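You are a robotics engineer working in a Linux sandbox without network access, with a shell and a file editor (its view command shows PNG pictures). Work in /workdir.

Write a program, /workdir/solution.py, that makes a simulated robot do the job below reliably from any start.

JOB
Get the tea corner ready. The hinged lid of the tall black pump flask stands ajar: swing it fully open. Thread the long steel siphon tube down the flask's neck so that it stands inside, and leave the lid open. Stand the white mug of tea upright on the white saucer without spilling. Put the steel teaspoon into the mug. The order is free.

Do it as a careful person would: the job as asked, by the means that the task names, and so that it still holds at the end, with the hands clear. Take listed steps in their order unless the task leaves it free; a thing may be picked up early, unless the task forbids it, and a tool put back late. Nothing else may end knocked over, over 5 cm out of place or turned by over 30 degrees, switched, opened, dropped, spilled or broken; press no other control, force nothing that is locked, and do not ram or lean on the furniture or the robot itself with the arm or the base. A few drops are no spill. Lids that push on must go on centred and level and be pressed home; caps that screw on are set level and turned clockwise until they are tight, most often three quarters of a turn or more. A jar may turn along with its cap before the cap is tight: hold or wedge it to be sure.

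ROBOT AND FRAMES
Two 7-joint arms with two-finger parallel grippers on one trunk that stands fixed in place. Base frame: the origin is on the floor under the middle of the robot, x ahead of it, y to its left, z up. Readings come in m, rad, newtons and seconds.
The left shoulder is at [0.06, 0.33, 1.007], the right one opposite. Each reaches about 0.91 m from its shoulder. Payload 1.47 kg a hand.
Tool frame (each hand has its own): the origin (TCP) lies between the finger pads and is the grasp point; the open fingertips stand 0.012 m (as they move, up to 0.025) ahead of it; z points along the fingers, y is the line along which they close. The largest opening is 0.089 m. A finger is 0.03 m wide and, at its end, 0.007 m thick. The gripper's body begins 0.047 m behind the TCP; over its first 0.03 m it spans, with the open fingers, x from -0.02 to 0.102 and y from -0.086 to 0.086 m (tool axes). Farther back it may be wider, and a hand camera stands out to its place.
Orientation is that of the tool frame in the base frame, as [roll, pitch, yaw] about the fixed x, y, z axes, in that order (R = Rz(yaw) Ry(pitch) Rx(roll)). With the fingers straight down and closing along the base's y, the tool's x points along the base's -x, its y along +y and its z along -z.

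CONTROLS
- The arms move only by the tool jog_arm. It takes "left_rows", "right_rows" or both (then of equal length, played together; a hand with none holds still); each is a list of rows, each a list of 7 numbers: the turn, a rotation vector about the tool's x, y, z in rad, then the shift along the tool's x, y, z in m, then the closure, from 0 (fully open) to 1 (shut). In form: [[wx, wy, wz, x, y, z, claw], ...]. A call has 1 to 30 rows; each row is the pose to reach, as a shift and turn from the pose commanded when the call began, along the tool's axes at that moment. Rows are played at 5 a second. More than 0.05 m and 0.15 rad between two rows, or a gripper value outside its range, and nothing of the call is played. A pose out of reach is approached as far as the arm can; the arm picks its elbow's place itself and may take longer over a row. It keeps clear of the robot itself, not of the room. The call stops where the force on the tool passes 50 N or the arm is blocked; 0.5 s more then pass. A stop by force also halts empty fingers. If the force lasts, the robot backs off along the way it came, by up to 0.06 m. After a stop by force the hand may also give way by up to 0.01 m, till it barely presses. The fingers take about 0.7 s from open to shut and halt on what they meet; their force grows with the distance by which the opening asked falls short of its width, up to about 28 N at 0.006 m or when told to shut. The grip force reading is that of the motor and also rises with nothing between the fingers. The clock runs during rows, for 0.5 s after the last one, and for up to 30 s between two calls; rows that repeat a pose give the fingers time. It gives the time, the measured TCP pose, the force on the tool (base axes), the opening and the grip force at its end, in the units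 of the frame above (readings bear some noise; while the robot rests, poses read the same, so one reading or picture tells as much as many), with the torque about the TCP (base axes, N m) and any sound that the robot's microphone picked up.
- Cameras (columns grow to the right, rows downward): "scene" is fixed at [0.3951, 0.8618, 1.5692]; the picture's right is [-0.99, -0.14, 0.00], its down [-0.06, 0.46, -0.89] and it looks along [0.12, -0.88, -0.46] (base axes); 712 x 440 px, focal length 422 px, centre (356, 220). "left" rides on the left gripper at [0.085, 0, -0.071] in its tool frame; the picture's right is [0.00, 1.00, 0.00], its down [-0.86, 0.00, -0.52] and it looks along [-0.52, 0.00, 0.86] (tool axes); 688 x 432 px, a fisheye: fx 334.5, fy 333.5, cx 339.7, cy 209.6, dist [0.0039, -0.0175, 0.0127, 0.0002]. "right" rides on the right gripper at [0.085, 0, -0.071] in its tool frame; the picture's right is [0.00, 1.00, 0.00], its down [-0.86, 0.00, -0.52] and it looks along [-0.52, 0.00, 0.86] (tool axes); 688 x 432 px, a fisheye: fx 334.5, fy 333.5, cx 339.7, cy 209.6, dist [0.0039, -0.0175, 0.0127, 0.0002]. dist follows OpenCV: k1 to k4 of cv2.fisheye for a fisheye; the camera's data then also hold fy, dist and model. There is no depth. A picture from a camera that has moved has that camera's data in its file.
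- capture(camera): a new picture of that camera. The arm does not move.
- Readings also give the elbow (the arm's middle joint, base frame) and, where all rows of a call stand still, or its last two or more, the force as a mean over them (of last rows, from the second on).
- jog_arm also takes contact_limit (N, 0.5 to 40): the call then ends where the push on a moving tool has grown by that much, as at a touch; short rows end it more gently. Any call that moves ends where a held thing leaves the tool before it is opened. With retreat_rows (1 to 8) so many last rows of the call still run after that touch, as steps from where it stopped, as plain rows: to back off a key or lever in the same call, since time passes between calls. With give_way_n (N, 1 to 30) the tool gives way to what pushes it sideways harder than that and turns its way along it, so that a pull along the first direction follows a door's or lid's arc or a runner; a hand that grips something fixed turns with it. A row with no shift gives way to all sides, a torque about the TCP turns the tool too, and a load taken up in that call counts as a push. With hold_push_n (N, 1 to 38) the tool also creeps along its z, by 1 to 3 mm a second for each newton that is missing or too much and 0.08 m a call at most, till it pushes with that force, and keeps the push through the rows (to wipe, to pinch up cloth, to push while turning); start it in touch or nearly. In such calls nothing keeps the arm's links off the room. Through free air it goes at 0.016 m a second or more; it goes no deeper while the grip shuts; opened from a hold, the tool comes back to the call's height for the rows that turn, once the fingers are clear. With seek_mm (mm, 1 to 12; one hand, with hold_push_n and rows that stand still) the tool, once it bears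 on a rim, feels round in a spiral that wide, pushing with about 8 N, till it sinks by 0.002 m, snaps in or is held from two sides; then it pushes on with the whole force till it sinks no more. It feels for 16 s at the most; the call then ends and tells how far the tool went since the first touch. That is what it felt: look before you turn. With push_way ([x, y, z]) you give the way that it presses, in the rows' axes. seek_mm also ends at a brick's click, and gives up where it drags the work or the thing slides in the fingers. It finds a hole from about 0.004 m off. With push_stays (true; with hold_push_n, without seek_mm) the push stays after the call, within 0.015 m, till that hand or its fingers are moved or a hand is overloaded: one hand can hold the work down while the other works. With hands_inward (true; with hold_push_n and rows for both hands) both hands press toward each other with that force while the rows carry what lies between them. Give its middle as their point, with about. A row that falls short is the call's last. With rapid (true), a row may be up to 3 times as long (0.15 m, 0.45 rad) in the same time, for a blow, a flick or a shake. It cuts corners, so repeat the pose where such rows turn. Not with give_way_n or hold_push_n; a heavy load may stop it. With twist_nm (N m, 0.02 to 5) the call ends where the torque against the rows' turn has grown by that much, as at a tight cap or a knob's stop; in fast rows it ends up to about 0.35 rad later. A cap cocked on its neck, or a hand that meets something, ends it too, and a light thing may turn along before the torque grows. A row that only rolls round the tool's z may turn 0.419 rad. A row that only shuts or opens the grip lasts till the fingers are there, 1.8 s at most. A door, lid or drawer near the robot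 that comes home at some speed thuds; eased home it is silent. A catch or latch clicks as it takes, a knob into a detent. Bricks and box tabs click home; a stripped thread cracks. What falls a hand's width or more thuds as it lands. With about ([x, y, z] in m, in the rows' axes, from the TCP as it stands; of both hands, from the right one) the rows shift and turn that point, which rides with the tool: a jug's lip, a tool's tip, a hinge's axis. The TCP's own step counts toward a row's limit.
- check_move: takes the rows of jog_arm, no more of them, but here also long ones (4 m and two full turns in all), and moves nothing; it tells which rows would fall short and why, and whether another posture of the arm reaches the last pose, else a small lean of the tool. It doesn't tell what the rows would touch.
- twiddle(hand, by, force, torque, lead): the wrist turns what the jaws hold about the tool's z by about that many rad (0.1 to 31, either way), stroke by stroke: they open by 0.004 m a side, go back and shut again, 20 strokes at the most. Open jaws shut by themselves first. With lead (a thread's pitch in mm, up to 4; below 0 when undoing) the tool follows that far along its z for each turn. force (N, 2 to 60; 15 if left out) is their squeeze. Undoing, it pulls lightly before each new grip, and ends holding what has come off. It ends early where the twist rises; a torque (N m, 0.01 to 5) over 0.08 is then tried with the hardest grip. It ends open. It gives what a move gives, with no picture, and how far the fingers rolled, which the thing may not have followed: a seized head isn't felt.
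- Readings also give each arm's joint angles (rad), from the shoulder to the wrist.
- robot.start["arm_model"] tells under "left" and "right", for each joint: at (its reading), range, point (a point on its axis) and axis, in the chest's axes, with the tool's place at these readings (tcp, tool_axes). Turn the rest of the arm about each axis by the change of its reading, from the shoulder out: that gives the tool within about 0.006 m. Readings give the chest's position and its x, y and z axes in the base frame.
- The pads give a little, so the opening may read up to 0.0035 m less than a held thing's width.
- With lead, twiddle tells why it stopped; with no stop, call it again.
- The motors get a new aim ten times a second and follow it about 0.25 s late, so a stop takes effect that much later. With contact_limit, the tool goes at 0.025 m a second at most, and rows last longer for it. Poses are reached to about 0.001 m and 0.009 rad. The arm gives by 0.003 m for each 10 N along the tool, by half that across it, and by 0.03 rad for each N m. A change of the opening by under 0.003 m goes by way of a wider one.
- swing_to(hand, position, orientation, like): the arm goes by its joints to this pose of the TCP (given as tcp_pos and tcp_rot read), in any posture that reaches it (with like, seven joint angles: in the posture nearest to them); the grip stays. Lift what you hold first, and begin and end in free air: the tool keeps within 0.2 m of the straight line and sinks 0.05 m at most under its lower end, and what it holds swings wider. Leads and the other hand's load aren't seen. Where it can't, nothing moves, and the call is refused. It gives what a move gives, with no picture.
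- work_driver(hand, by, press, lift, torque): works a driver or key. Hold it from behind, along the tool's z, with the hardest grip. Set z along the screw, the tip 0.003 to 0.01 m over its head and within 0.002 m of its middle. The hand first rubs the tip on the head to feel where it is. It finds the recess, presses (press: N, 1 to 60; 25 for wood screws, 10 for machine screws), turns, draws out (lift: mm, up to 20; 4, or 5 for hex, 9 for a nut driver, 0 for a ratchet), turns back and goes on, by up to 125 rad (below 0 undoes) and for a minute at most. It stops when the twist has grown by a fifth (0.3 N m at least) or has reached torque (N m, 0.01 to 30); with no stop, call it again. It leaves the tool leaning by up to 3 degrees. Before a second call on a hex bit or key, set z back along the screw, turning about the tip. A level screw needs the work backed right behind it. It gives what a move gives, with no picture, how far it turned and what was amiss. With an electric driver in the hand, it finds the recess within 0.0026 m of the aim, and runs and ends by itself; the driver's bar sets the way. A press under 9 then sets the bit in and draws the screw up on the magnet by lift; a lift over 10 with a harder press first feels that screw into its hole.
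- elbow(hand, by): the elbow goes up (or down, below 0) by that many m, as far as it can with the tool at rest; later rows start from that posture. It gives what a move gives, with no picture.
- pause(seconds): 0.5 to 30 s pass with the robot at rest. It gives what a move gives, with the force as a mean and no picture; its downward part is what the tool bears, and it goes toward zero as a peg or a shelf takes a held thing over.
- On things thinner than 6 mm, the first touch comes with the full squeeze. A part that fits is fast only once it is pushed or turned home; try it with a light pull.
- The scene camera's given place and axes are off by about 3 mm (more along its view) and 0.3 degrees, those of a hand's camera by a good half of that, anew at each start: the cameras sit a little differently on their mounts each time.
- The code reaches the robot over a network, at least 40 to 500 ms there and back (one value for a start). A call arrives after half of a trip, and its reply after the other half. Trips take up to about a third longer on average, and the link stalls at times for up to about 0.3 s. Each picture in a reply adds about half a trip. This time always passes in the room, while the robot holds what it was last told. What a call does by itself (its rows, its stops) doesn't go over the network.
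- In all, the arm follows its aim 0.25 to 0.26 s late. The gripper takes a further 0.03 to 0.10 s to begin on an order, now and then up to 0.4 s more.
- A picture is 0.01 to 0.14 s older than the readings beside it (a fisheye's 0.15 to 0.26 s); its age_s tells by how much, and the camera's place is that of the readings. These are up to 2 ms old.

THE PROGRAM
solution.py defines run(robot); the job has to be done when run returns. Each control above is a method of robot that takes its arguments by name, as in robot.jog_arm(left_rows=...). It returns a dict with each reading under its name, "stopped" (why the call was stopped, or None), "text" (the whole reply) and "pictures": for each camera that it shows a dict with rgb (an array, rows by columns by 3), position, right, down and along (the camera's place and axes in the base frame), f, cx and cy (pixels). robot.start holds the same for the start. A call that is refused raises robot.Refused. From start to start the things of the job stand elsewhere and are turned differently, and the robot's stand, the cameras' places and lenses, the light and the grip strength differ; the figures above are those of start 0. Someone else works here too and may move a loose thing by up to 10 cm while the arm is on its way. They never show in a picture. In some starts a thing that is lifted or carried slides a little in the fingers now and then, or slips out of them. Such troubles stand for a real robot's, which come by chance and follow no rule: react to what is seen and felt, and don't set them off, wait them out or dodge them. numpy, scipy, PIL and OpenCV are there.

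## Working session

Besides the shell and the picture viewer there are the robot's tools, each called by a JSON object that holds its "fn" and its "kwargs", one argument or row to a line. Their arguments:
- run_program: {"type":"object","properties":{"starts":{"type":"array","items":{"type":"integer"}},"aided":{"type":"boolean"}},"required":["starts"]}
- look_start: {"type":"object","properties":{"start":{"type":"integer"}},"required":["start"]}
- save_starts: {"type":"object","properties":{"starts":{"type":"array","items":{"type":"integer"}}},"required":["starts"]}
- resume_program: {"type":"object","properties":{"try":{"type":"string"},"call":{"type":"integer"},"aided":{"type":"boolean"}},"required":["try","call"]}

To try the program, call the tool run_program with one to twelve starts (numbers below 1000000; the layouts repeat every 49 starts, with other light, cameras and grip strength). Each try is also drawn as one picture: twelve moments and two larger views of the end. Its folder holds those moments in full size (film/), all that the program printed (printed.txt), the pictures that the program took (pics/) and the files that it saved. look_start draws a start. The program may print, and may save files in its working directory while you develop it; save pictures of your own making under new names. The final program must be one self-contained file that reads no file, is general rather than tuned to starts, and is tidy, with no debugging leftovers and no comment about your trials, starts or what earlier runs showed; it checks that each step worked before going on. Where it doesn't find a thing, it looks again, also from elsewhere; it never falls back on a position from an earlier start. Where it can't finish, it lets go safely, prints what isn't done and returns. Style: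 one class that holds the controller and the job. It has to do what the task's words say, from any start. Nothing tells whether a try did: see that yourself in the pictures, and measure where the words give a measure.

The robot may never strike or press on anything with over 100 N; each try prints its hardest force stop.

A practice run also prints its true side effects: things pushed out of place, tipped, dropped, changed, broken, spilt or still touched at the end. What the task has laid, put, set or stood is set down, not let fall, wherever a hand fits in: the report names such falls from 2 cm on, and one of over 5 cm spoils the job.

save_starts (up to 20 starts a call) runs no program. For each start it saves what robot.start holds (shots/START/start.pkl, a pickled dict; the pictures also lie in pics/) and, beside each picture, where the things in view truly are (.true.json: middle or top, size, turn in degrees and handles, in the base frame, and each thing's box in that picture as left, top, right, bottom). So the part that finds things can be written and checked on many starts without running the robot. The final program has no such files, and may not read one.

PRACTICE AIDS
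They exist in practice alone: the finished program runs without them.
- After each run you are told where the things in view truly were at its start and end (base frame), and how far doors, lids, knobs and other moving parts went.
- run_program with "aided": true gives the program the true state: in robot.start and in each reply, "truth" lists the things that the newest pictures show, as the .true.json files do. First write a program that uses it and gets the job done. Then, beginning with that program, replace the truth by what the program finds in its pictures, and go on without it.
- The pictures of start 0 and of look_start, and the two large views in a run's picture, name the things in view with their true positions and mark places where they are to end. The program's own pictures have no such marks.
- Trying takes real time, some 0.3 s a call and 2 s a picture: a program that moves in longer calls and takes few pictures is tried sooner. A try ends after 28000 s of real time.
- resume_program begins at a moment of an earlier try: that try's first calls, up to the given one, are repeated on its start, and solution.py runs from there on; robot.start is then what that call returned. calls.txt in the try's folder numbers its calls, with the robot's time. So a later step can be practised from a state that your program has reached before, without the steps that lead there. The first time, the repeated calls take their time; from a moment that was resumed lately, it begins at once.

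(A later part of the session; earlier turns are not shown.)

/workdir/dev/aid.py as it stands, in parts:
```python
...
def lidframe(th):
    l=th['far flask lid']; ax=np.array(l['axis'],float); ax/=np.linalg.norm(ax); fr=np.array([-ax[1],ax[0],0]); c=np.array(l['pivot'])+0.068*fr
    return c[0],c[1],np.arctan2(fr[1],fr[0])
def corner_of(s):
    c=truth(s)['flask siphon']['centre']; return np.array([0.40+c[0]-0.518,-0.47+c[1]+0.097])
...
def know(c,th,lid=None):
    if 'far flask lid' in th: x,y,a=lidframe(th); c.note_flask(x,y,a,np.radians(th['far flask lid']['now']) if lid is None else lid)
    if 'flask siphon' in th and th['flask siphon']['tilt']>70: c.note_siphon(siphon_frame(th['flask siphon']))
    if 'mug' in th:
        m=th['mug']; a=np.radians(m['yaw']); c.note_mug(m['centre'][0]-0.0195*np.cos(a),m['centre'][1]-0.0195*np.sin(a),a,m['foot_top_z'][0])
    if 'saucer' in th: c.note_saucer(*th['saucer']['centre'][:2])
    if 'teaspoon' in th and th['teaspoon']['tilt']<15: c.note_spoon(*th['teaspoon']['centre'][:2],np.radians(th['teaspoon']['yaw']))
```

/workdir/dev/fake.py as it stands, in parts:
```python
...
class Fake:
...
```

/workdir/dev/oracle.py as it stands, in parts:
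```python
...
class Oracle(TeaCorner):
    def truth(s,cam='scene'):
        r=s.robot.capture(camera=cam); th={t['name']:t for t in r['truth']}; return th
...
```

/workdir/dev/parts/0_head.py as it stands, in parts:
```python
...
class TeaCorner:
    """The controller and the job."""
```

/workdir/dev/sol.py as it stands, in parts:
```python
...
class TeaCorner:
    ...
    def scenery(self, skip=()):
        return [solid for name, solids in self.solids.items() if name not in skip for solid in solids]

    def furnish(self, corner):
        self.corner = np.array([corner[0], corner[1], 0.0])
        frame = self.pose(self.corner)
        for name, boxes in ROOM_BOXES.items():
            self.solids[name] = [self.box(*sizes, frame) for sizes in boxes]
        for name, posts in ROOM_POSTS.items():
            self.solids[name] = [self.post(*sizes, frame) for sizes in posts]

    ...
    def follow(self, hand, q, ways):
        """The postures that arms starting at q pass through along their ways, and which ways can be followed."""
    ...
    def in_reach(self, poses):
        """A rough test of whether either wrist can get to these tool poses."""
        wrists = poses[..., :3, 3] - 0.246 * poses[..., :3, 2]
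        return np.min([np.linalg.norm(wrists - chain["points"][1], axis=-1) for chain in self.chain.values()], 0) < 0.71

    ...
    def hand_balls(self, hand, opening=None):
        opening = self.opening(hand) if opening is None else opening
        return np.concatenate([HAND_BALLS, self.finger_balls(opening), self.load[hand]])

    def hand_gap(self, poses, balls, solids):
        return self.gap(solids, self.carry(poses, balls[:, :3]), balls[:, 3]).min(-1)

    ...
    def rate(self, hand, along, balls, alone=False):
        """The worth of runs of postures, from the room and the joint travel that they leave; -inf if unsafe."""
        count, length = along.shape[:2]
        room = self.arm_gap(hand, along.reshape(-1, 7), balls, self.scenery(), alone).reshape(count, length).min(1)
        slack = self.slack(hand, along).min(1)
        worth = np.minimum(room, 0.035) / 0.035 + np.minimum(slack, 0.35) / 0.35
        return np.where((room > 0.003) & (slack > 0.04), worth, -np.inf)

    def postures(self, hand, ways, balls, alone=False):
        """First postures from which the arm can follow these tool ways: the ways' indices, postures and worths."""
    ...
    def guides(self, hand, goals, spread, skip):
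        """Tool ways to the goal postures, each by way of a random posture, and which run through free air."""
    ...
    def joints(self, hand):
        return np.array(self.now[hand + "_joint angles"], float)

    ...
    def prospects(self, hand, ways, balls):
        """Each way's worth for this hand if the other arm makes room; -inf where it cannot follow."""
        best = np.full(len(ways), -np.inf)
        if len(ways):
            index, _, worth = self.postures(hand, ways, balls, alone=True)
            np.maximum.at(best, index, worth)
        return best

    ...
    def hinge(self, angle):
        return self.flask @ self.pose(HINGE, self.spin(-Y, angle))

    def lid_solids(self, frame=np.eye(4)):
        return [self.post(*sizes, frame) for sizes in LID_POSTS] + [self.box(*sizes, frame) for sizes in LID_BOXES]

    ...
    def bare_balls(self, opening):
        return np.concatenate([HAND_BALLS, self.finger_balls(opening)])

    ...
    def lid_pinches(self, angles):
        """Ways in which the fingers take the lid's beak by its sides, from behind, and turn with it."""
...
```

```bash
cd /workdir && cat dev/aid.py dev/oracle.py dev/fake.py dev/geo.py dev/build.py dev/mont.py dev/summ.py solution.py /tmp/par.sh /tmp/t1.py /tmp/t3.py
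```

```text
import sys,pickle,time,numpy as np
sys.path.insert(0,'/workdir/dev')
from sol import *
np.set_printoptions(precision=3,suppress=True,linewidth=170)
from summ import truth
class Spy:
    def __init__(s,r,verbose=True): s._r=r; s.start=r.start; s.Refused=r.Refused; s.log=[]; s.pics=[]; s.verbose=verbose; s.last=r.start; s.n=0
    def __getattr__(s,name):
        f=getattr(s._r,name)
        def g(**kw):
            t=time.time(); r=f(**kw); s.n+=1
            if name=='capture':
                p=r['pictures'][kw['camera']]; p=dict(p); p['truth']=r.get('truth'); p['name']=kw['camera']; p['read']={k:v for k,v in s.last.items() if k not in('pictures','text')}; s.pics.append(p)
            elif name!='check_move':
                s.last=r; s.log.append((name,kw,{k:v for k,v in r.items() if k!='pictures'}))
                h=kw.get('hand') or ('left' if 'left_rows' in kw else 'right')
                extra=[l for l in r['text'].split('\n') if not l.startswith(('left_','right_','time_s','chest')) and 'joints allow' not in l]
                if s.verbose: print(s.n,name,h,'t',r['time_s'],r[h+'_tcp_pos'],'F',r[h+'_ft_force'],'w',r[h+'_opening'],r[h+'_grip_force'],('dq',(np.array(r[h+'_joint angles'])-kw['like']).round(2).tolist()) if 'like' in kw else '',r['stopped'] or '',extra or '','%.1fs'%(time.time()-t))
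            return r
        return g
    def save(s,name='exp.pkl'): pickle.dump({'log':s.log,'pics':s.pics,'start':s.start},open(name,'wb'))
def which(robot):
    import json
    p=robot.start['pictures']['scene']['position']; best=None
    import os
    return int(os.getcwd().split('start')[-1].split('_')[0])%49
def lidframe(th):
    l=th['far flask lid']; ax=np.array(l['axis'],float); ax/=np.linalg.norm(ax); fr=np.array([-ax[1],ax[0],0]); c=np.array(l['pivot'])+0.068*fr
    return c[0],c[1],np.arctan2(fr[1],fr[0])
def corner_of(s):
    c=truth(s)['flask siphon']['centre']; return np.array([0.40+c[0]-0.518,-0.47+c[1]+0.097])
def siphon_frame(t):
    "frame on the flange, z to the head, x down (truth yaw is not the tube's direction; assumes head toward -y)"
    z=np.array([0,-np.sin(np.radians(84)),np.cos(np.radians(84))]); x=np.array([0,-z[2],z[1]])
    return TeaCorner.pose(np.array(t['centre'])+0.092*z,np.stack([x,np.cross(z,x),z],1))
def know(c,th,lid=None):
    if 'far flask lid' in th: x,y,a=lidframe(th); c.note_flask(x,y,a,np.radians(th['far flask lid']['now']) if lid is None else lid)
    if 'flask siphon' in th and th['flask siphon']['tilt']>70: c.note_siphon(siphon_frame(th['flask siphon']))
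    if 'mug' in th:
        m=th['mug']; a=np.radians(m['yaw']); c.note_mug(m['centre'][0]-0.0195*np.cos(a),m['centre'][1]-0.0195*np.sin(a),a,m['foot_top_z'][0])
    if 'saucer' in th: c.note_saucer(*th['saucer']['centre'][:2])
    if 'teaspoon' in th and th['teaspoon']['tilt']<15: c.note_spoon(*th['teaspoon']['centre'][:2],np.radians(th['teaspoon']['yaw']))
from aid import *
class Oracle(TeaCorner):
    def truth(s,cam='scene'):
        r=s.robot.capture(camera=cam); th={t['name']:t for t in r['truth']}; return th
    def show(s,tag,*names):
        th=s.truth()
        for n in names:
            t=th.get(n)
            if t: print(tag,n,[t[k] for k in ('centre','yaw','tilt','now','foot_top_z') if k in t])
    def only(s,name,cam='scene'):
        th=s.truth(cam)
        if name in th: know(s,{name:th[name]}); t=th[name]; print(' ',name,[t[k] for k in ('centre','yaw','tilt','now') if k in t])
        else: print('  no',name)
    def find_flask(s): s.only('far flask lid')
    def check_flask(s,h): s.only('far flask lid',h)
    def find_mug(s): s.only('mug')
    def check_mug(s,h): s.only('mug',h)
    def find_saucer(s): s.only('saucer')
    def find_spoon(s): s.only('teaspoon')
    def check_spoon(s,h): s.only('teaspoon',h)
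    def find_siphon(s):
        t=s.truth().get('flask siphon')
        if t: s.note_siphon(s.pose(np.array(t['centre'])+0.092*s.siphon[:3,2],s.siphon[:3,:3])); print('  siphon',t['centre'],t['yaw'],t['tilt'])
    def check_siphon(s,h): s.find_siphon(); s.robot.capture(camera=h)
    def take(s,h,way,w,n):
        try: TeaCorner.take(s,h,way,w,n)
        finally: print('take',n,h,s.opening(h),s.now[h+'_ft_force']); s.robot.capture(camera=h)
    def let_go(s,h,o,way):
        print('let go',s.now[h+'_ft_force'],s.opening(h),(s.now['stopped'] or '')[:20],s.tool(h)[:3,3]); s.show('before',*s.watch); s.robot.capture(camera=h); TeaCorner.let_go(s,h,o,way); s.robot.capture(camera=h)
    watch=()
"kinematic stand-in for the robot"
from aid import *
from geo import load
class Fake:
    class Refused(Exception): pass
    def __init__(s,n):
        s.start=load(n); s.now=dict(s.start); s.m=TeaCorner(s); s.calls=0; s.rows=0; s.trail=[]
    def jog_arm(s,**kw):
        now=dict(s.now); now['stopped']=None; s.calls+=1
        for h in HANDS:
            rows=kw.get(h+'_rows')
            if rows is None: continue
            rows=np.array(rows); s.rows+=len(rows); s.m.now=s.now
            q=s.m.joints(h); T=s.m.tool_at(h,q)[0]
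            T0=s.m.tool(h)
            way=np.array([T0@s.m.pose(r[3:6],Rotation.from_rotvec(r[:3]).as_matrix()) for r in rows])
            al,good=s.m.follow(h,q[None],way[None]); q=al[0,-1]; T=s.m.tool_at(h,q)[0]
            now[h+'_joint angles']=q.tolist(); now[h+'_tcp_pos']=T[:3,3].tolist(); now[h+'_tcp_rot']=Rotation.from_matrix(T[:3,:3]).as_euler('xyz').tolist()
            now[h+'_opening']=WIDEST*(1-rows[-1,6]); s.trail.append((h,al[0]))
        now['time_s']=s.now['time_s']+0.2*len(kw.get("left_rows") or kw.get("right_rows"))+0.8
        s.now=now; return now
import numpy as np,pickle,json,cv2
from summ import truth
def load(s): return pickle.load(open(f'/workdir/shots/{s}/start.pkl','rb'))
def offset(s):
    "room = base + offset"
    c=truth(s)['flask siphon']['centre']; return np.array([0.518-c[0],-0.097-c[1],0])
def axes(p): return np.array([p['right'],p['down'],p['along']],float)
def project(p,X):
    X=np.asarray(X,float); Q=(X-np.asarray(p['position']))@axes(p).T
    if p.get('model')=='fisheye':
        r=np.hypot(Q[...,0],Q[...,1])+1e-12; th=np.arctan2(r,Q[...,2]); k=p['dist']; t2=th*th
        d=th*(1+t2*(k[0]+t2*(k[1]+t2*(k[2]+t2*k[3]))))
        return np.stack([p['cx']+p['f']*d*Q[...,0]/r,p['cy']+p['fy']*d*Q[...,1]/r],-1)
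    return np.stack([p['cx']+p['f']*Q[...,0]/Q[...,2],p['cy']+p['f']*Q[...,1]/Q[...,2]],-1)
def ray(p,uv):
    uv=np.asarray(uv,float); x=(uv[...,0]-p['cx'])/p['f']; y=(uv[...,1]-p['cy'])/p.get('fy',p['f'])
    if p.get('model')=='fisheye':
        d=np.hypot(x,y)+1e-12; th=d.copy(); k=p['dist']
        for _ in range(8):
            t2=th*th; th=d/(1+t2*(k[0]+t2*(k[1]+t2*(k[2]+t2*k[3]))))
        Q=np.stack([np.sin(th)*x/d,np.sin(th)*y/d,np.cos(th)],-1)
    else:
        Q=np.stack([x,y,np.ones_like(x)],-1); Q/=np.linalg.norm(Q,axis=-1,keepdims=True)
    return Q@axes(p)
def tri(obs):
    A=np.zeros((3,3));b=np.zeros(3)
    for o,d in obs:
        M=np.eye(3)-np.outer(d,d);A+=M;b+=M@o
    X=np.linalg.solve(A,b)
    return X,[float(np.linalg.norm(np.cross(X-o,d))) for o,d in obs]
def onz(p,uv,z):
    d=ray(p,uv);o=np.asarray(p['position']);return o+d*((z-o[2])/d[...,2])[...,None]
def ortho(p,o,u,v,ur,vr,res):
    "picture resampled on the plane o+a*u+b*v; columns a rising, rows b falling"
    a=np.arange(ur[0],ur[1],res); b=np.arange(vr[1],vr[0],-res)
    A,B=np.meshgrid(a,b); X=np.array(o)+A[...,None]*np.array(u)+B[...,None]*np.array(v)
    uv=project(p,X).astype(np.float32)
    return cv2.remap(np.ascontiguousarray(p['rgb'][...,::-1]),uv[...,0],uv[...,1],cv2.INTER_CUBIC)
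def grid(im,ur,vr,res,step=0.01,lab=2):
    im=im.copy(); o=im.copy()
    for k in range(int(np.ceil(ur[0]/step)),int(ur[1]/step)+1):
        x=int(round((k*step-ur[0])/res)); cv2.line(o,(x,0),(x,im.shape[0]),(0,255,0) if k%lab==0 else (0,128,0),1)
    for k in range(int(np.ceil(vr[0]/step)),int(vr[1]/step)+1):
        y=int(round((vr[1]-k*step)/res)); cv2.line(o,(0,y),(im.shape[1],y),(0,255,0) if k%lab==0 else (0,128,0),1)
    im=cv2.addWeighted(im,0.8,o,0.2,0)
    for k in range(int(np.ceil(ur[0]/step)),int(ur[1]/step)+1):
        if k%lab==0: cv2.putText(im,'%d'%round(k*step*1000),(int((k*step-ur[0])/res)+1,im.shape[0]-4),0,0.38,(0,255,255),1)
    for k in range(int(np.ceil(vr[0]/step)),int(vr[1]/step)+1):
        if k%lab==0: cv2.putText(im,'%d'%round(k*step*1000),(1,int((vr[1]-k*step)/res)-1),0,0.38,(0,255,255),1)
    return im
def gam(im,g=0.55): return (255*(im/255.)**g).astype(np.uint8)
import glob,sys
def source(): return ''.join(open(f).read() for f in sorted(glob.glob('/workdir/dev/parts/*.py')))
if __name__=='__main__':
    s=source(); open('/workdir/dev/sol.py','w').write(s)
    if len(sys.argv)>1: open('/workdir/solution.py','w').write(s)
import sys,cv2,numpy as np
def mont(files,out,cols=3,scale=1.0,labels=None):
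    ims=[cv2.imread(f) if isinstance(f,str) else f for f in files]
    ims=[cv2.resize(i,None,fx=scale,fy=scale,interpolation=cv2.INTER_AREA if scale<1 else cv2.INTER_CUBIC) for i in ims]
    h=max(i.shape[0] for i in ims);w=max(i.shape[1] for i in ims)
    rows=(len(ims)+cols-1)//cols
    M=np.zeros((rows*h,cols*w,3),np.uint8)
    for k,i in enumerate(ims):
        r,c=divmod(k,cols);M[r*h:r*h+i.shape[0],c*w:c*w+i.shape[1]]=i
        lab=labels[k] if labels else (files[k][-28:] if isinstance(files[k],str) else str(k))
        cv2.putText(M,str(lab),(c*w+5,r*h+16),0,0.5,(0,255,255),1)
    cv2.imwrite(out,M)
if __name__=='__main__':
    mont(sys.argv[4:],sys.argv[1],int(sys.argv[2]),float(sys.argv[3]))
import json,pickle,numpy as np,glob
def truth(s):
    th={}
    for c in ['left','right','scene']:
        for t in json.load(open(f'/workdir/shots/{s}/pics/000_{c}.true.json'))['things']: th[t['name']]=t
    return th
if __name__=='__main__':
  for s in range(49):
    th=truth(s)
    d=pickle.load(open(f'shots/{s}/start.pkl','rb'))
    l=th.get('far flask lid'); 
    ax=np.array(l['axis']); fr=np.array([-ax[1],ax[0],0]); c=np.array(l['pivot'])+0.068*fr
    g=lambda n:(th[n]['centre'][:2],th[n]['yaw']) if n in th else None
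    print(s,'L',np.round(d['left_tcp_pos'],2),'R',np.round(d['right_tcp_pos'],2),'flask',c[:2].round(3),'front',round(np.degrees(np.arctan2(fr[1],fr[0]))),l['now'],'si',g('flask siphon'),'mug',g('mug'),'sau',g('saucer')[0],'sp',g('teaspoon'))
import sys
sys.path.insert(0,'/workdir/dev')
from oracle import *
def run(robot):
    s=which(robot); r=Spy(robot,False); c=Oracle(r); c.furnish(corner_of(s)); know(c,truth(s))
    c.only=lambda n,cam='scene': know(c,{k:v for k,v in c.truth(cam).items() if k==n})
    try:
        c.find_mug(); h,grip=c.pick_mug(); T=c.aim[h].copy(); last=None
        def rel(tag):
            nonlocal last
            t=[t for t in c.now.get('truth',[]) if t['name']=='mug']
            if t:
                d=np.array(t[0]['centre'])-c.tool(h)[:3,3]
                if last is None or np.linalg.norm(d-last)>0.002: print(tag,c.now['time_s'],d,t[0]['tilt'],c.opening(h),c.now[h+'_ft_force'],t[0]['foot_top_z']); last=d
        rel('start')
        for z in (0.01,0.02,0.03,0.045): c.move(h,[c.shifted(T,z*Z)],step=0.008); rel('up%.3f'%z)
        for k,x in enumerate([-0.02,-0.04,-0.02,0]*5):
            c.move(h,[c.shifted(T,0.045*Z+x*X)],step=0.008); rel('mv%d'%k)
        c.jog(h,[T],step=0.004,contact_limit=3); c.set_fingers(h,WIDEST); c.move(h,[c.shifted(c.aim[h],0.05*Z)])
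    except Trouble as e: print('TROUBLE',e)
export OMP_NUM_THREADS=1 OPENBLAS_NUM_THREADS=1
f=$1; shift
if [ $# -eq 0 ]; then set -- $(seq 0 48); fi
a=();b=();k=0; for s in "$@"; do if [ $((k%2)) -eq 0 ]; then a+=($s); else b+=($s); fi; k=$((k+1)); done
python3 $f "${a[@]}" > /tmp/o1 2>&1 &
if [ ${#b[@]} -gt 0 ]; then python3 $f "${b[@]}" > /tmp/o2 2>&1; else : > /tmp/o2; fi
wait
cat /tmp/o1 /tmp/o2 | sort -n -s | cut -c1-200
import sys; sys.path.insert(0,'/workdir/dev')
from fake import *
import io,contextlib
class O(TeaCorner):
    def check_flask(s,h): pass
    def check_siphon(s,h): pass
    def find_siphon(s): pass
    def take(s,h,way,w,n): s.move(h,way); s.set_fingers(h,w[0]+0.004); s.notes.append(n+':'+h[0])
for s in [int(a) for a in sys.argv[1:]] or range(49):
    f=Fake(s); c=O(f); c.notes=[]; c.furnish(corner_of(s)); th=truth(s); know(c,th); t0=time.time(); line='%2d %4d '%(s,np.degrees(lidframe(th)[2]))
    try:
        c.swing_lid(); line+='lid %s %d %.0fs '%(f.trail[-1][0][0],f.rows,time.time()-t0)
    except Trouble as e: line+=str(e)
    know(c,th,LID_OPEN); t0=time.time(); o=io.StringIO()
    try:
        with contextlib.redirect_stdout(o): c.thread_siphon()
    except Trouble as e: line+=str(e)
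    print(line,c.notes,o.getvalue()[:10],f.rows,'%.0fs'%(time.time()-t0),flush=True)
import sys; sys.path.insert(0,'/workdir/dev')
from fake import *
from mont import mont
out=[]
for s in range(49):
    f=Fake(s); c=TeaCorner(f); t=time.time(); V=[c.read_picture(p) for p in f.start['pictures'].values()]; c.find_room(V)
    out.append((c.corner[:2]-corner_of(s))*1000)
    if s==21: mont([np.dstack([v.speckle*255*(0.4+0.6*v.free),v.speckle*255*(0.4+0.6*v.free),v.rgb[...,0]]).astype(np.uint8) for v in V],'view/m.png',3,0.75)
print(np.round(out).astype(int).T, time.time()-t)
```

```bash
cd /workdir && python3 dev/mont.py view/m.png 2 1.0 shots/0/pics/000_scene.png shots/21/pics/000_scene.png shots/9/pics/000_scene.png shots/30/pics/000_scene.png && ls runs && ls runs/010_start0/pics | head -50
```

```text
004_start0
005_start0
006_start0
007_start9
008_start9
009_start0
010_start0
010_start16
010_start2
010_start21
011_start16
011_start21
011_start9
012_start1
012_start3
012_start4
012_start5
012_start6
012_start9
000_left.json
000_left.png
000_right.json
000_right.png
000_scene.json
000_scene.png
001_scene.json
001_scene.png
007_scene.json
007_scene.png
008_right.json
008_right.png
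013_scene.json
013_scene.png
014_right.json
014_right.png
016_right.json
016_right.png
017_scene.json
017_scene.png
018_scene.json
018_scene.png
023_scene.json
023_scene.png
024_right.json
024_right.png
029_right.json
029_right.png
033_scene.json
033_scene.png
034_right.json
034_right.png
037_right.json
037_right.png
038_scene.json
038_scene.png
042_scene.json
042_scene.png
043_right.json
043_right.png
048_right.json
048_right.png
055_scene.json
055_scene.png
056_right.json
056_right.png
060_scene.json
060_scene.png
061_right.json
061_right.png
```

View /workdir/view/m.png

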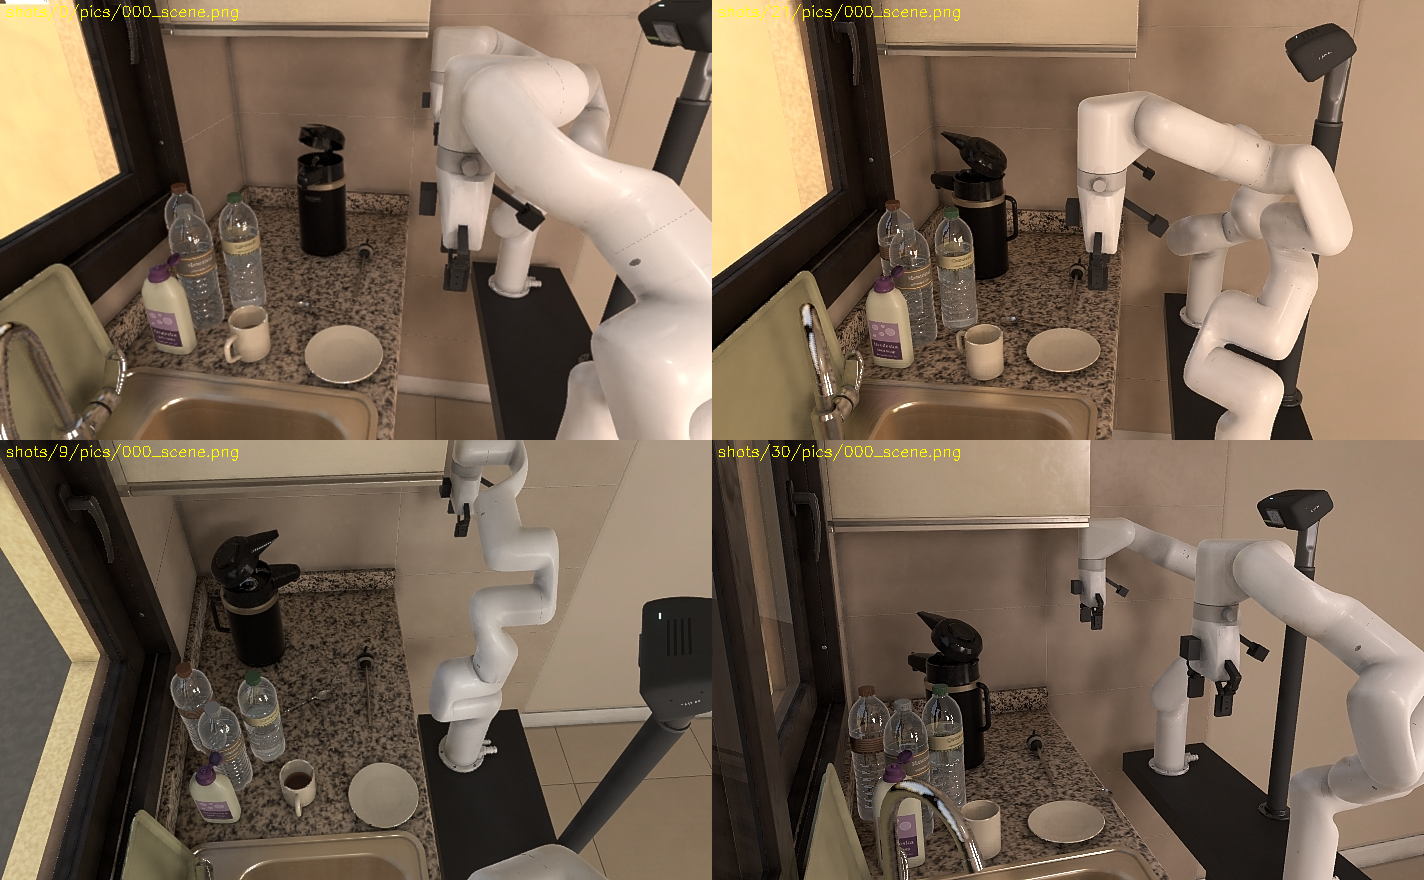

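```bash
cd /workdir && cd runs && python3 ../dev/mont.py ../view/m.png 3 0.8 010_start0/pics/008_right.png 010_start0/pics/016_right.png 010_start0/pics/024_right.png 010_start0/pics/043_right.png 010_start0/pics/048_right.png 010_start0/pics/056_right.png $(ls 011_start21/pics/*_left.png 011_start21/pics/*_right.png | grep -v 000_ | head -6)
```

```text
(no output)
```

View /workdir/view/m.png

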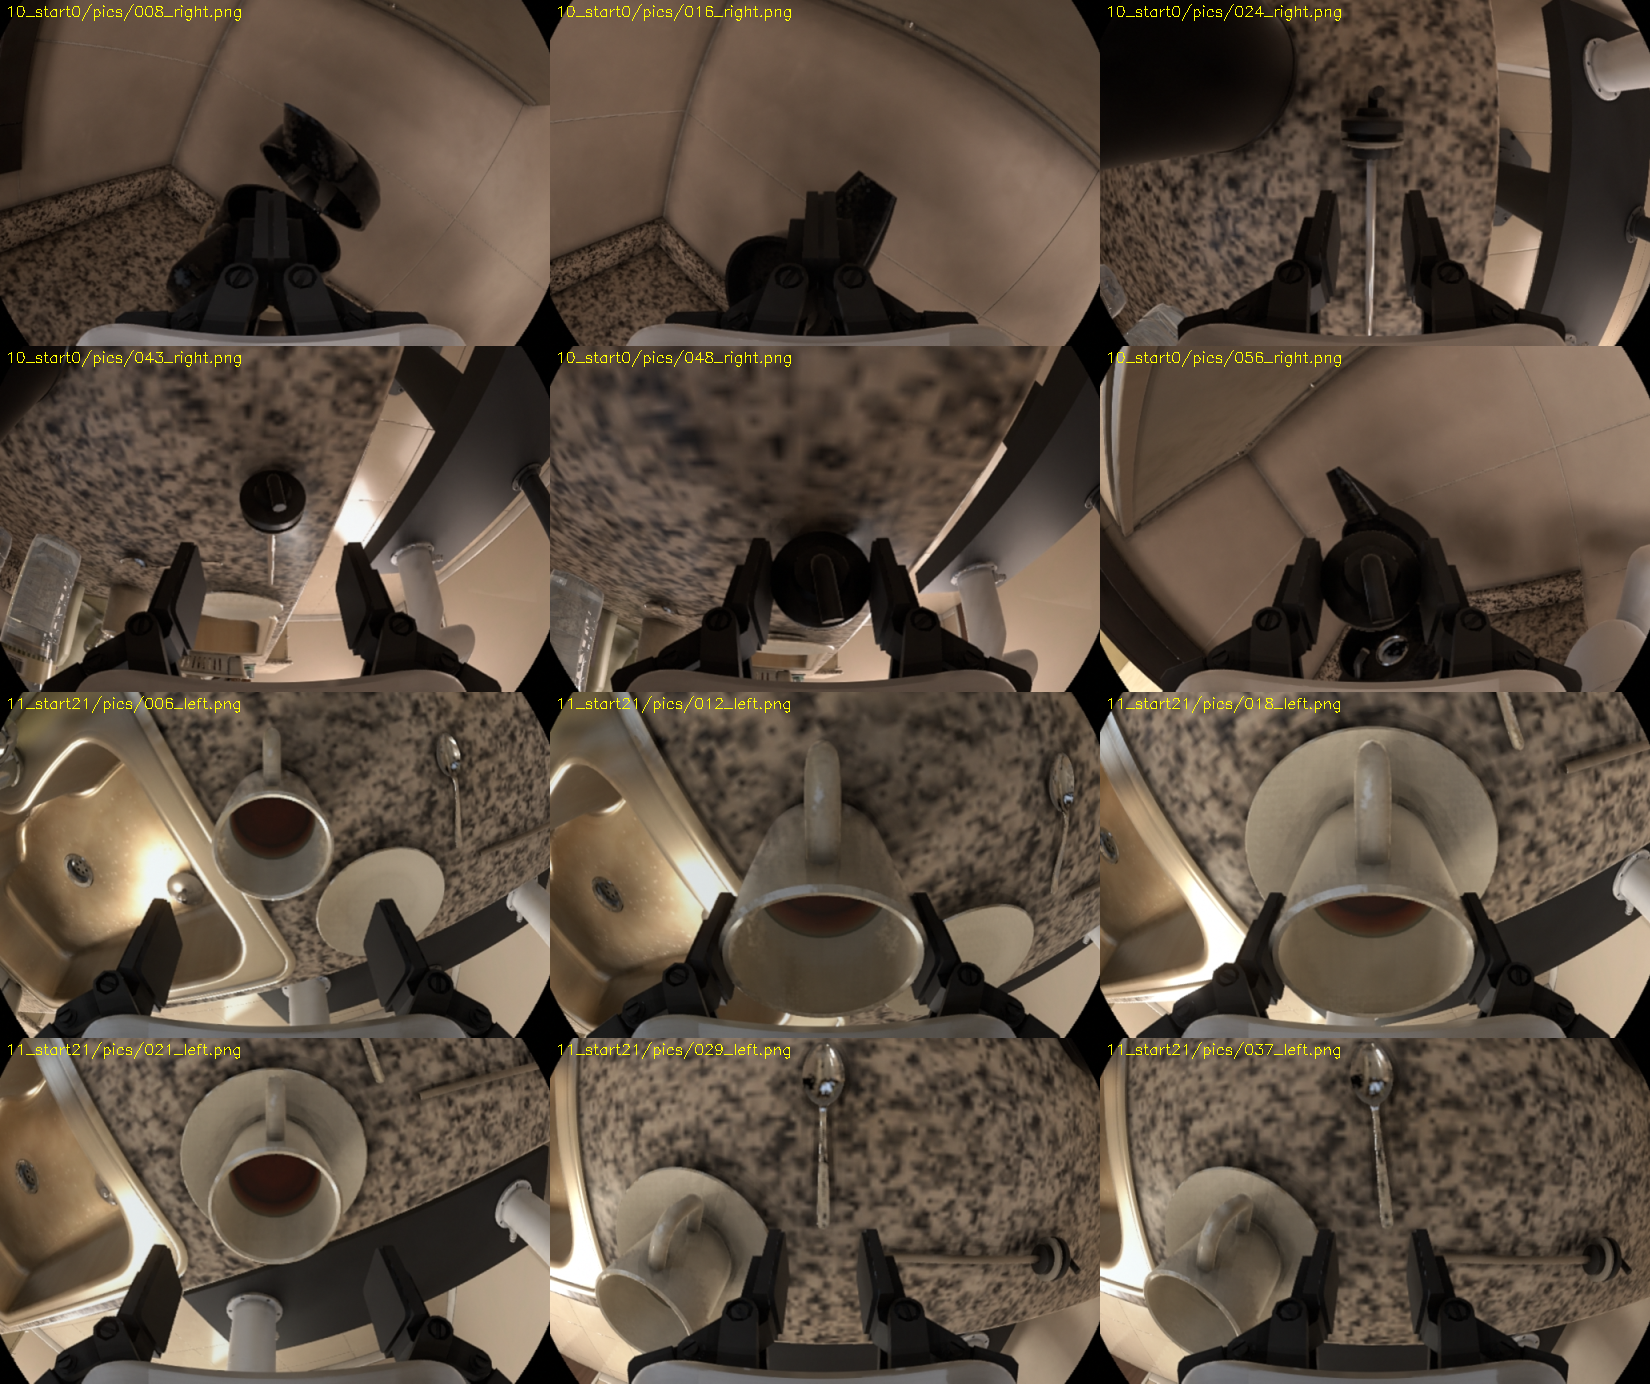

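```bash
cd /workdir && python3 dev/build.py && cat > /tmp/t4.py <<'E'
import sys; sys.path.insert(0,'/workdir/dev')
from fake import *
for s in range(49):
    th=truth(s); x,y,a=lidframe(th); c=corner_of(s); d=np.array([0.40,-0.47])-c
    print('%2d off %.2f %.2f flask %.3f %.3f %4d'%(s,*d,x-c[0],y-c[1],np.degrees(a)),end=' | ' if s%3<2 else '\n')
E
python3 /tmp/t4.py; time bash /tmp/par.sh /tmp/t1.py 14 37 48 5 44 30
```

```text
 0 off 0.00 0.00 flask 0.252 0.231   81 |  1 off 0.05 0.00 flask 0.415 0.222  -91 |  2 off 0.00 0.00 flask 0.361 0.195   24
 3 off 0.15 0.00 flask 0.323 0.202  -70 |  4 off 0.10 0.00 flask 0.375 0.243   41 |  5 off 0.10 0.00 flask 0.307 0.342    3
 6 off 0.10 0.00 flask 0.345 0.272   42 |  7 off 0.00 0.00 flask 0.297 0.227  -77 |  8 off 0.05 0.00 flask 0.263 0.287  -78
 9 off 0.20 0.35 flask 0.409 0.207 -167 | 10 off 0.05 0.00 flask 0.327 0.269  -53 | 11 off 0.05 0.00 flask 0.358 0.175 -103
12 off 0.05 0.00 flask 0.268 0.214   86 | 13 off 0.00 0.00 flask 0.343 0.304 -148 | 14 off 0.00 0.00 flask 0.316 0.189  -59
15 off 0.15 0.00 flask 0.376 0.217 -102 | 16 off 0.00 0.00 flask 0.339 0.172  145 | 17 off 0.10 0.05 flask 0.357 0.240  174
18 off 0.10 0.00 flask 0.306 0.308   71 | 19 off 0.00 0.05 flask 0.396 0.295  -62 | 20 off 0.15 0.00 flask 0.377 0.281 -112
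21 off 0.10 0.05 flask 0.387 0.251   -5 | 22 off 0.10 0.05 flask 0.313 0.222  163 | 23 off 0.10 0.05 flask 0.334 0.327   10
24 off 0.05 0.00 flask 0.393 0.307 -103 | 25 off 0.10 0.00 flask 0.244 0.323   88 | 26 off 0.15 0.10 flask 0.425 0.268  124
27 off 0.05 0.00 flask 0.359 0.185   47 | 28 off 0.15 0.00 flask 0.311 0.241  -49 | 29 off 0.05 0.00 flask 0.295 0.213   53
30 off 0.00 0.05 flask 0.327 0.283  -40 | 31 off 0.00 0.00 flask 0.325 0.270  -63 | 32 off 0.10 0.00 flask 0.409 0.221  -85
33 off 0.05 0.00 flask 0.331 0.370 -174 | 34 off 0.15 0.00 flask 0.408 0.215   38 | 35 off 0.05 0.05 flask 0.391 0.188 -143
36 off 0.10 0.05 flask 0.434 0.259   44 | 37 off 0.15 0.00 flask 0.417 0.289    6 | 38 off 0.00 0.05 flask 0.274 0.289   95
39 off 0.05 0.00 flask 0.341 0.234   75 | 40 off 0.10 0.00 flask 0.267 0.328  -79 | 41 off 0.05 0.00 flask 0.328 0.280 -119
42 off 0.10 0.05 flask 0.315 0.307   92 | 43 off 0.10 0.00 flask 0.344 0.283  137 | 44 off 0.05 0.00 flask 0.278 0.215  -11
45 off 0.15 0.00 flask 0.415 0.291  -81 | 46 off 0.10 0.00 flask 0.358 0.203  118 | 47 off 0.10 0.05 flask 0.331 0.293  166
48 off 0.10 0.05 flask 0.418 0.255   10 |  5    3 lid l 89 5s no safe way found to the siphon []  91 14s
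14  -59 no safe way found to the lid ['siphon:r'] rise 0.11
30  -40 lid r 90 7s no safe way found into the flask's neck ['siphon:r']  123 30s
37    6 no safe way found to the lid ['siphon:l'] rise 0.06
44  -11 lid r 94 4s no safe way found to the siphon ['lid:r', "siphon's tube:l"]  154 29s
48   10 no safe way found to the lid ['siphon:r'] rise 0.06
 97 35s
 161 22s
 163 21s
real	1m39.799s
user	2m47.831s
sys	0m12.277s
```

```bash
cd /workdir && cat > /tmp/t5.py <<'E'
import sys; sys.path.insert(0,'/workdir/dev')
from fake import *
for s in [int(a) for a in sys.argv[1:]]:
    f=Fake(s); c=TeaCorner(f); c.furnish(corner_of(s)); th=truth(s); know(c,th)
    for strokes,opening in [(c.lid_pushes,0.0),(c.lid_pinches,0.075)]:
        ways,merit=strokes(np.linspace(c.lid,LID_OPEN,7))
        b=c.bare_balls(opening)
        room={k:c.hand_gap(ways,b,v).min(1) for k,v in c.solids.items() if k!='lid'}
        tot=np.min(list(room.values()),0); r=c.in_reach(ways).all(1)
        print(s,strokes.__name__,len(ways),'room',(tot>0.01).sum(),'reach',r.sum(),'both',(r&(tot>0.01)).sum(),{k:(v<0.01).sum() for k,v in room.items() if (v<0.01).any()})
        g=r&(tot>0.01)
        if opening:
            print(np.round(tot,3)); print(r*1)
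        for h in HANDS: print(h,np.isfinite(c.prospects(h,ways[g][:400],b)).sum())
E
python3 /tmp/t5.py 14 37 48 21
```

```text
14 lid_pushes 2291 room 0 reach 440 both 0 {'walls': np.int64(2291), 'cabinet': np.int64(966), 'flask': np.int64(673)}
left 0
right 0
14 lid_pinches 12 room 3 reach 1 both 1 {'cabinet': np.int64(9)}
[-0.028 -0.045 -0.064 -0.083  0.049  0.038  0.021 -0.005 -0.028 -0.045 -0.064 -0.083]
[0 0 0 0 1 0 0 0 0 0 0 0]
left 0
right 1
37 lid_pushes 2278 room 8 reach 6 both 0 {'walls': np.int64(2270), 'cabinet': np.int64(796), 'bottles': np.int64(345), 'flask': np.int64(678)}
left 0
right 0
37 lid_pinches 12 room 2 reach 10 both 2 {'cabinet': np.int64(10)}
[-0.046 -0.067 -0.086 -0.104  0.049  0.026  0.001 -0.023 -0.046 -0.067 -0.086 -0.104]
[1 1 1 0 1 1 1 1 1 1 1 0]
left 0
right 2
48 lid_pushes 2267 room 12 reach 0 both 0 {'walls': np.int64(2249), 'cabinet': np.int64(856), 'bottles': np.int64(306), 'flask': np.int64(666)}
left 0
right 0
48 lid_pinches 12 room 2 reach 8 both 2 {'cabinet': np.int64(10)}
[-0.046 -0.067 -0.086 -0.104  0.049  0.026  0.001 -0.023 -0.046 -0.067 -0.086 -0.104]
[1 1 0 0 1 1 1 1 1 1 0 0]
left 0
right 0
21 lid_pushes 2255 room 11 reach 7 both 0 {'walls': np.int64(2243), 'cabinet': np.int64(868), 'bottles': np.int64(170), 'flask': np.int64(678)}
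left 0
right 0
21 lid_pinches 12 room 2 reach 8 both 2 {'cabinet': np.int64(10)}
[-0.046 -0.067 -0.086 -0.104  0.049  0.026  0.001 -0.023 -0.046 -0.067 -0.086 -0.104]
[1 1 0 0 1 1 1 1 1 1 0 0]
left 0
right 2
```

```bash
cd /workdir && cat > /tmp/t6.py <<'E'
import sys; sys.path.insert(0,'/workdir/dev')
from fake import *
def dbg(self,hand,ways,balls=None,skip=()):
    balls = self.hand_balls(hand) if balls is None else balls
    index, goals, worth = self.postures(hand, ways, balls)
    print(hand,'goals',len(goals),'worth',np.sort(worth)[::-1][:5],'q0',self.joints(hand))
    order=np.argsort(-worth)
    for k in order[:4]: print('   ',index[k],goals[k],worth[k].round(2))
    for spread, pool in ((0.0, 60), (0.4, 30), (0.8, 60), (1.2, 200)) if len(order) else ():
        picked = self.rng.choice(order[:pool], 150) if spread else order[:pool]
        routes, free, length = self.guides(hand, goals[picked], spread, skip)
        picked, routes, length = picked[free][:60], routes[free][:60, 1:], length[free][:60]
        along, good = self.follow(hand, np.tile(self.joints(hand), (len(picked), 1)), np.concatenate([routes, ways[index[picked], 1:]], 1))
        _,g0=self.follow(hand, np.tile(self.joints(hand), (len(picked), 1)), routes)
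        a=np.isfinite(self.rate(hand, along[good][:, routes.shape[1] - 1:], balls)) if good.any() else np.zeros(0)
        b=np.isfinite(self.rate(hand, along[good][:, 5:routes.shape[1]:2], self.hand_balls(hand))) if good.any() else np.zeros(0)
        print(spread,'free',free.sum(),'route ok',g0.sum(),'all ok',good.sum(),'way safe',a.sum(),'route safe',b.sum(),'both',(a*b).sum())
if __name__=='__main__':
  for s in [int(a) for a in sys.argv[1:]]:
    f=Fake(s); c=TeaCorner(f); c.furnish(corner_of(s)); th=truth(s); know(c,th)
    ways,merit=c.lid_pinches(np.linspace(c.lid,LID_OPEN,7)); b=c.bare_balls(0.075)
    g=c.hand_gap(ways,b,c.scenery(['lid'])).min(1)>0.01
    c.solids["swing"] = c.lid_solids(c.hinge(LID_OPEN))
    print(s); dbg(c,'right',ways[g])
E
python3 /tmp/t6.py 14 37 48 21
```

```text
14
right goals 45 worth [1.822 1.822 1.817 1.817 1.814] q0 [-0.714 -0.607  0.368  1.745  0.225  1.963  2.822]
    0 [-2.138 -0.875  1.652  0.869 -0.07   1.288  1.026] 1.82
    0 [ 1.004  0.873 -1.486  0.869 -0.075  1.288  1.028] 1.82
    0 [-2.145 -0.837  1.73   0.867 -0.156  1.292  1.059] 1.82
    0 [ 0.997  0.836 -1.41   0.868 -0.158  1.292  1.059] 1.82
0.0 free 0 route ok 0 all ok 0 way safe 0.0 route safe 0.0 both 0.0
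0.4 free 0 route ok 0 all ok 0 way safe 0.0 route safe 0.0 both 0.0
0.8 free 3 route ok 2 all ok 2 way safe 2 route safe 0 both 0
1.2 free 7 route ok 6 all ok 6 way safe 6 route safe 1 both 1
37
right goals 3 worth [1.159 1.145 1.115] q0 [-1.176 -1.023  0.606  2.229  0.524  1.81   2.449]
    1 [-0.552 -0.215  0.733  1.805  0.026  0.379  0.131] 1.16
    1 [-0.576 -0.22   0.754  1.805  0.043  0.379  0.119] 1.14
    1 [-0.626 -0.231  0.796  1.804  0.081  0.38   0.093] 1.12
0.0 free 0 route ok 0 all ok 0 way safe 0.0 route safe 0.0 both 0.0
0.4 free 4 route ok 4 all ok 3 way safe 2 route safe 1 both 0
0.8 free 2 route ok 2 all ok 1 way safe 1 route safe 0 both 0
1.2 free 7 route ok 6 all ok 3 way safe 0 route safe 1 both 0
48
right goals 0 worth [] q0 [-1.176 -1.023  0.606  2.229  0.524  1.81   2.449]
21
right goals 8 worth [1.48  1.469 1.464 1.282 1.223] q0 [-1.176 -1.023  0.606  2.229  0.524  1.81   2.449]
    1 [-0.737 -0.193  0.787  1.772 -0.17   0.406  0.341] 1.48
    1 [-0.798 -0.206  0.839  1.773 -0.128  0.403  0.313] 1.47
    1 [-0.806 -0.208  0.846  1.774 -0.122  0.403  0.309] 1.46
    0 [ 1.201 -0.274 -0.931  1.794 -1.095  0.497  0.961] 1.28
0.0 free 0 route ok 0 all ok 0 way safe 0.0 route safe 0.0 both 0.0
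0.4 free 3 route ok 3 all ok 0 way safe 0.0 route safe 0.0 both 0.0
0.8 free 7 route ok 7 all ok 4 way safe 2 route safe 1 both 1
1.2 free 7 route ok 6 all ok 1 way safe 1 route safe 0 both 0
```

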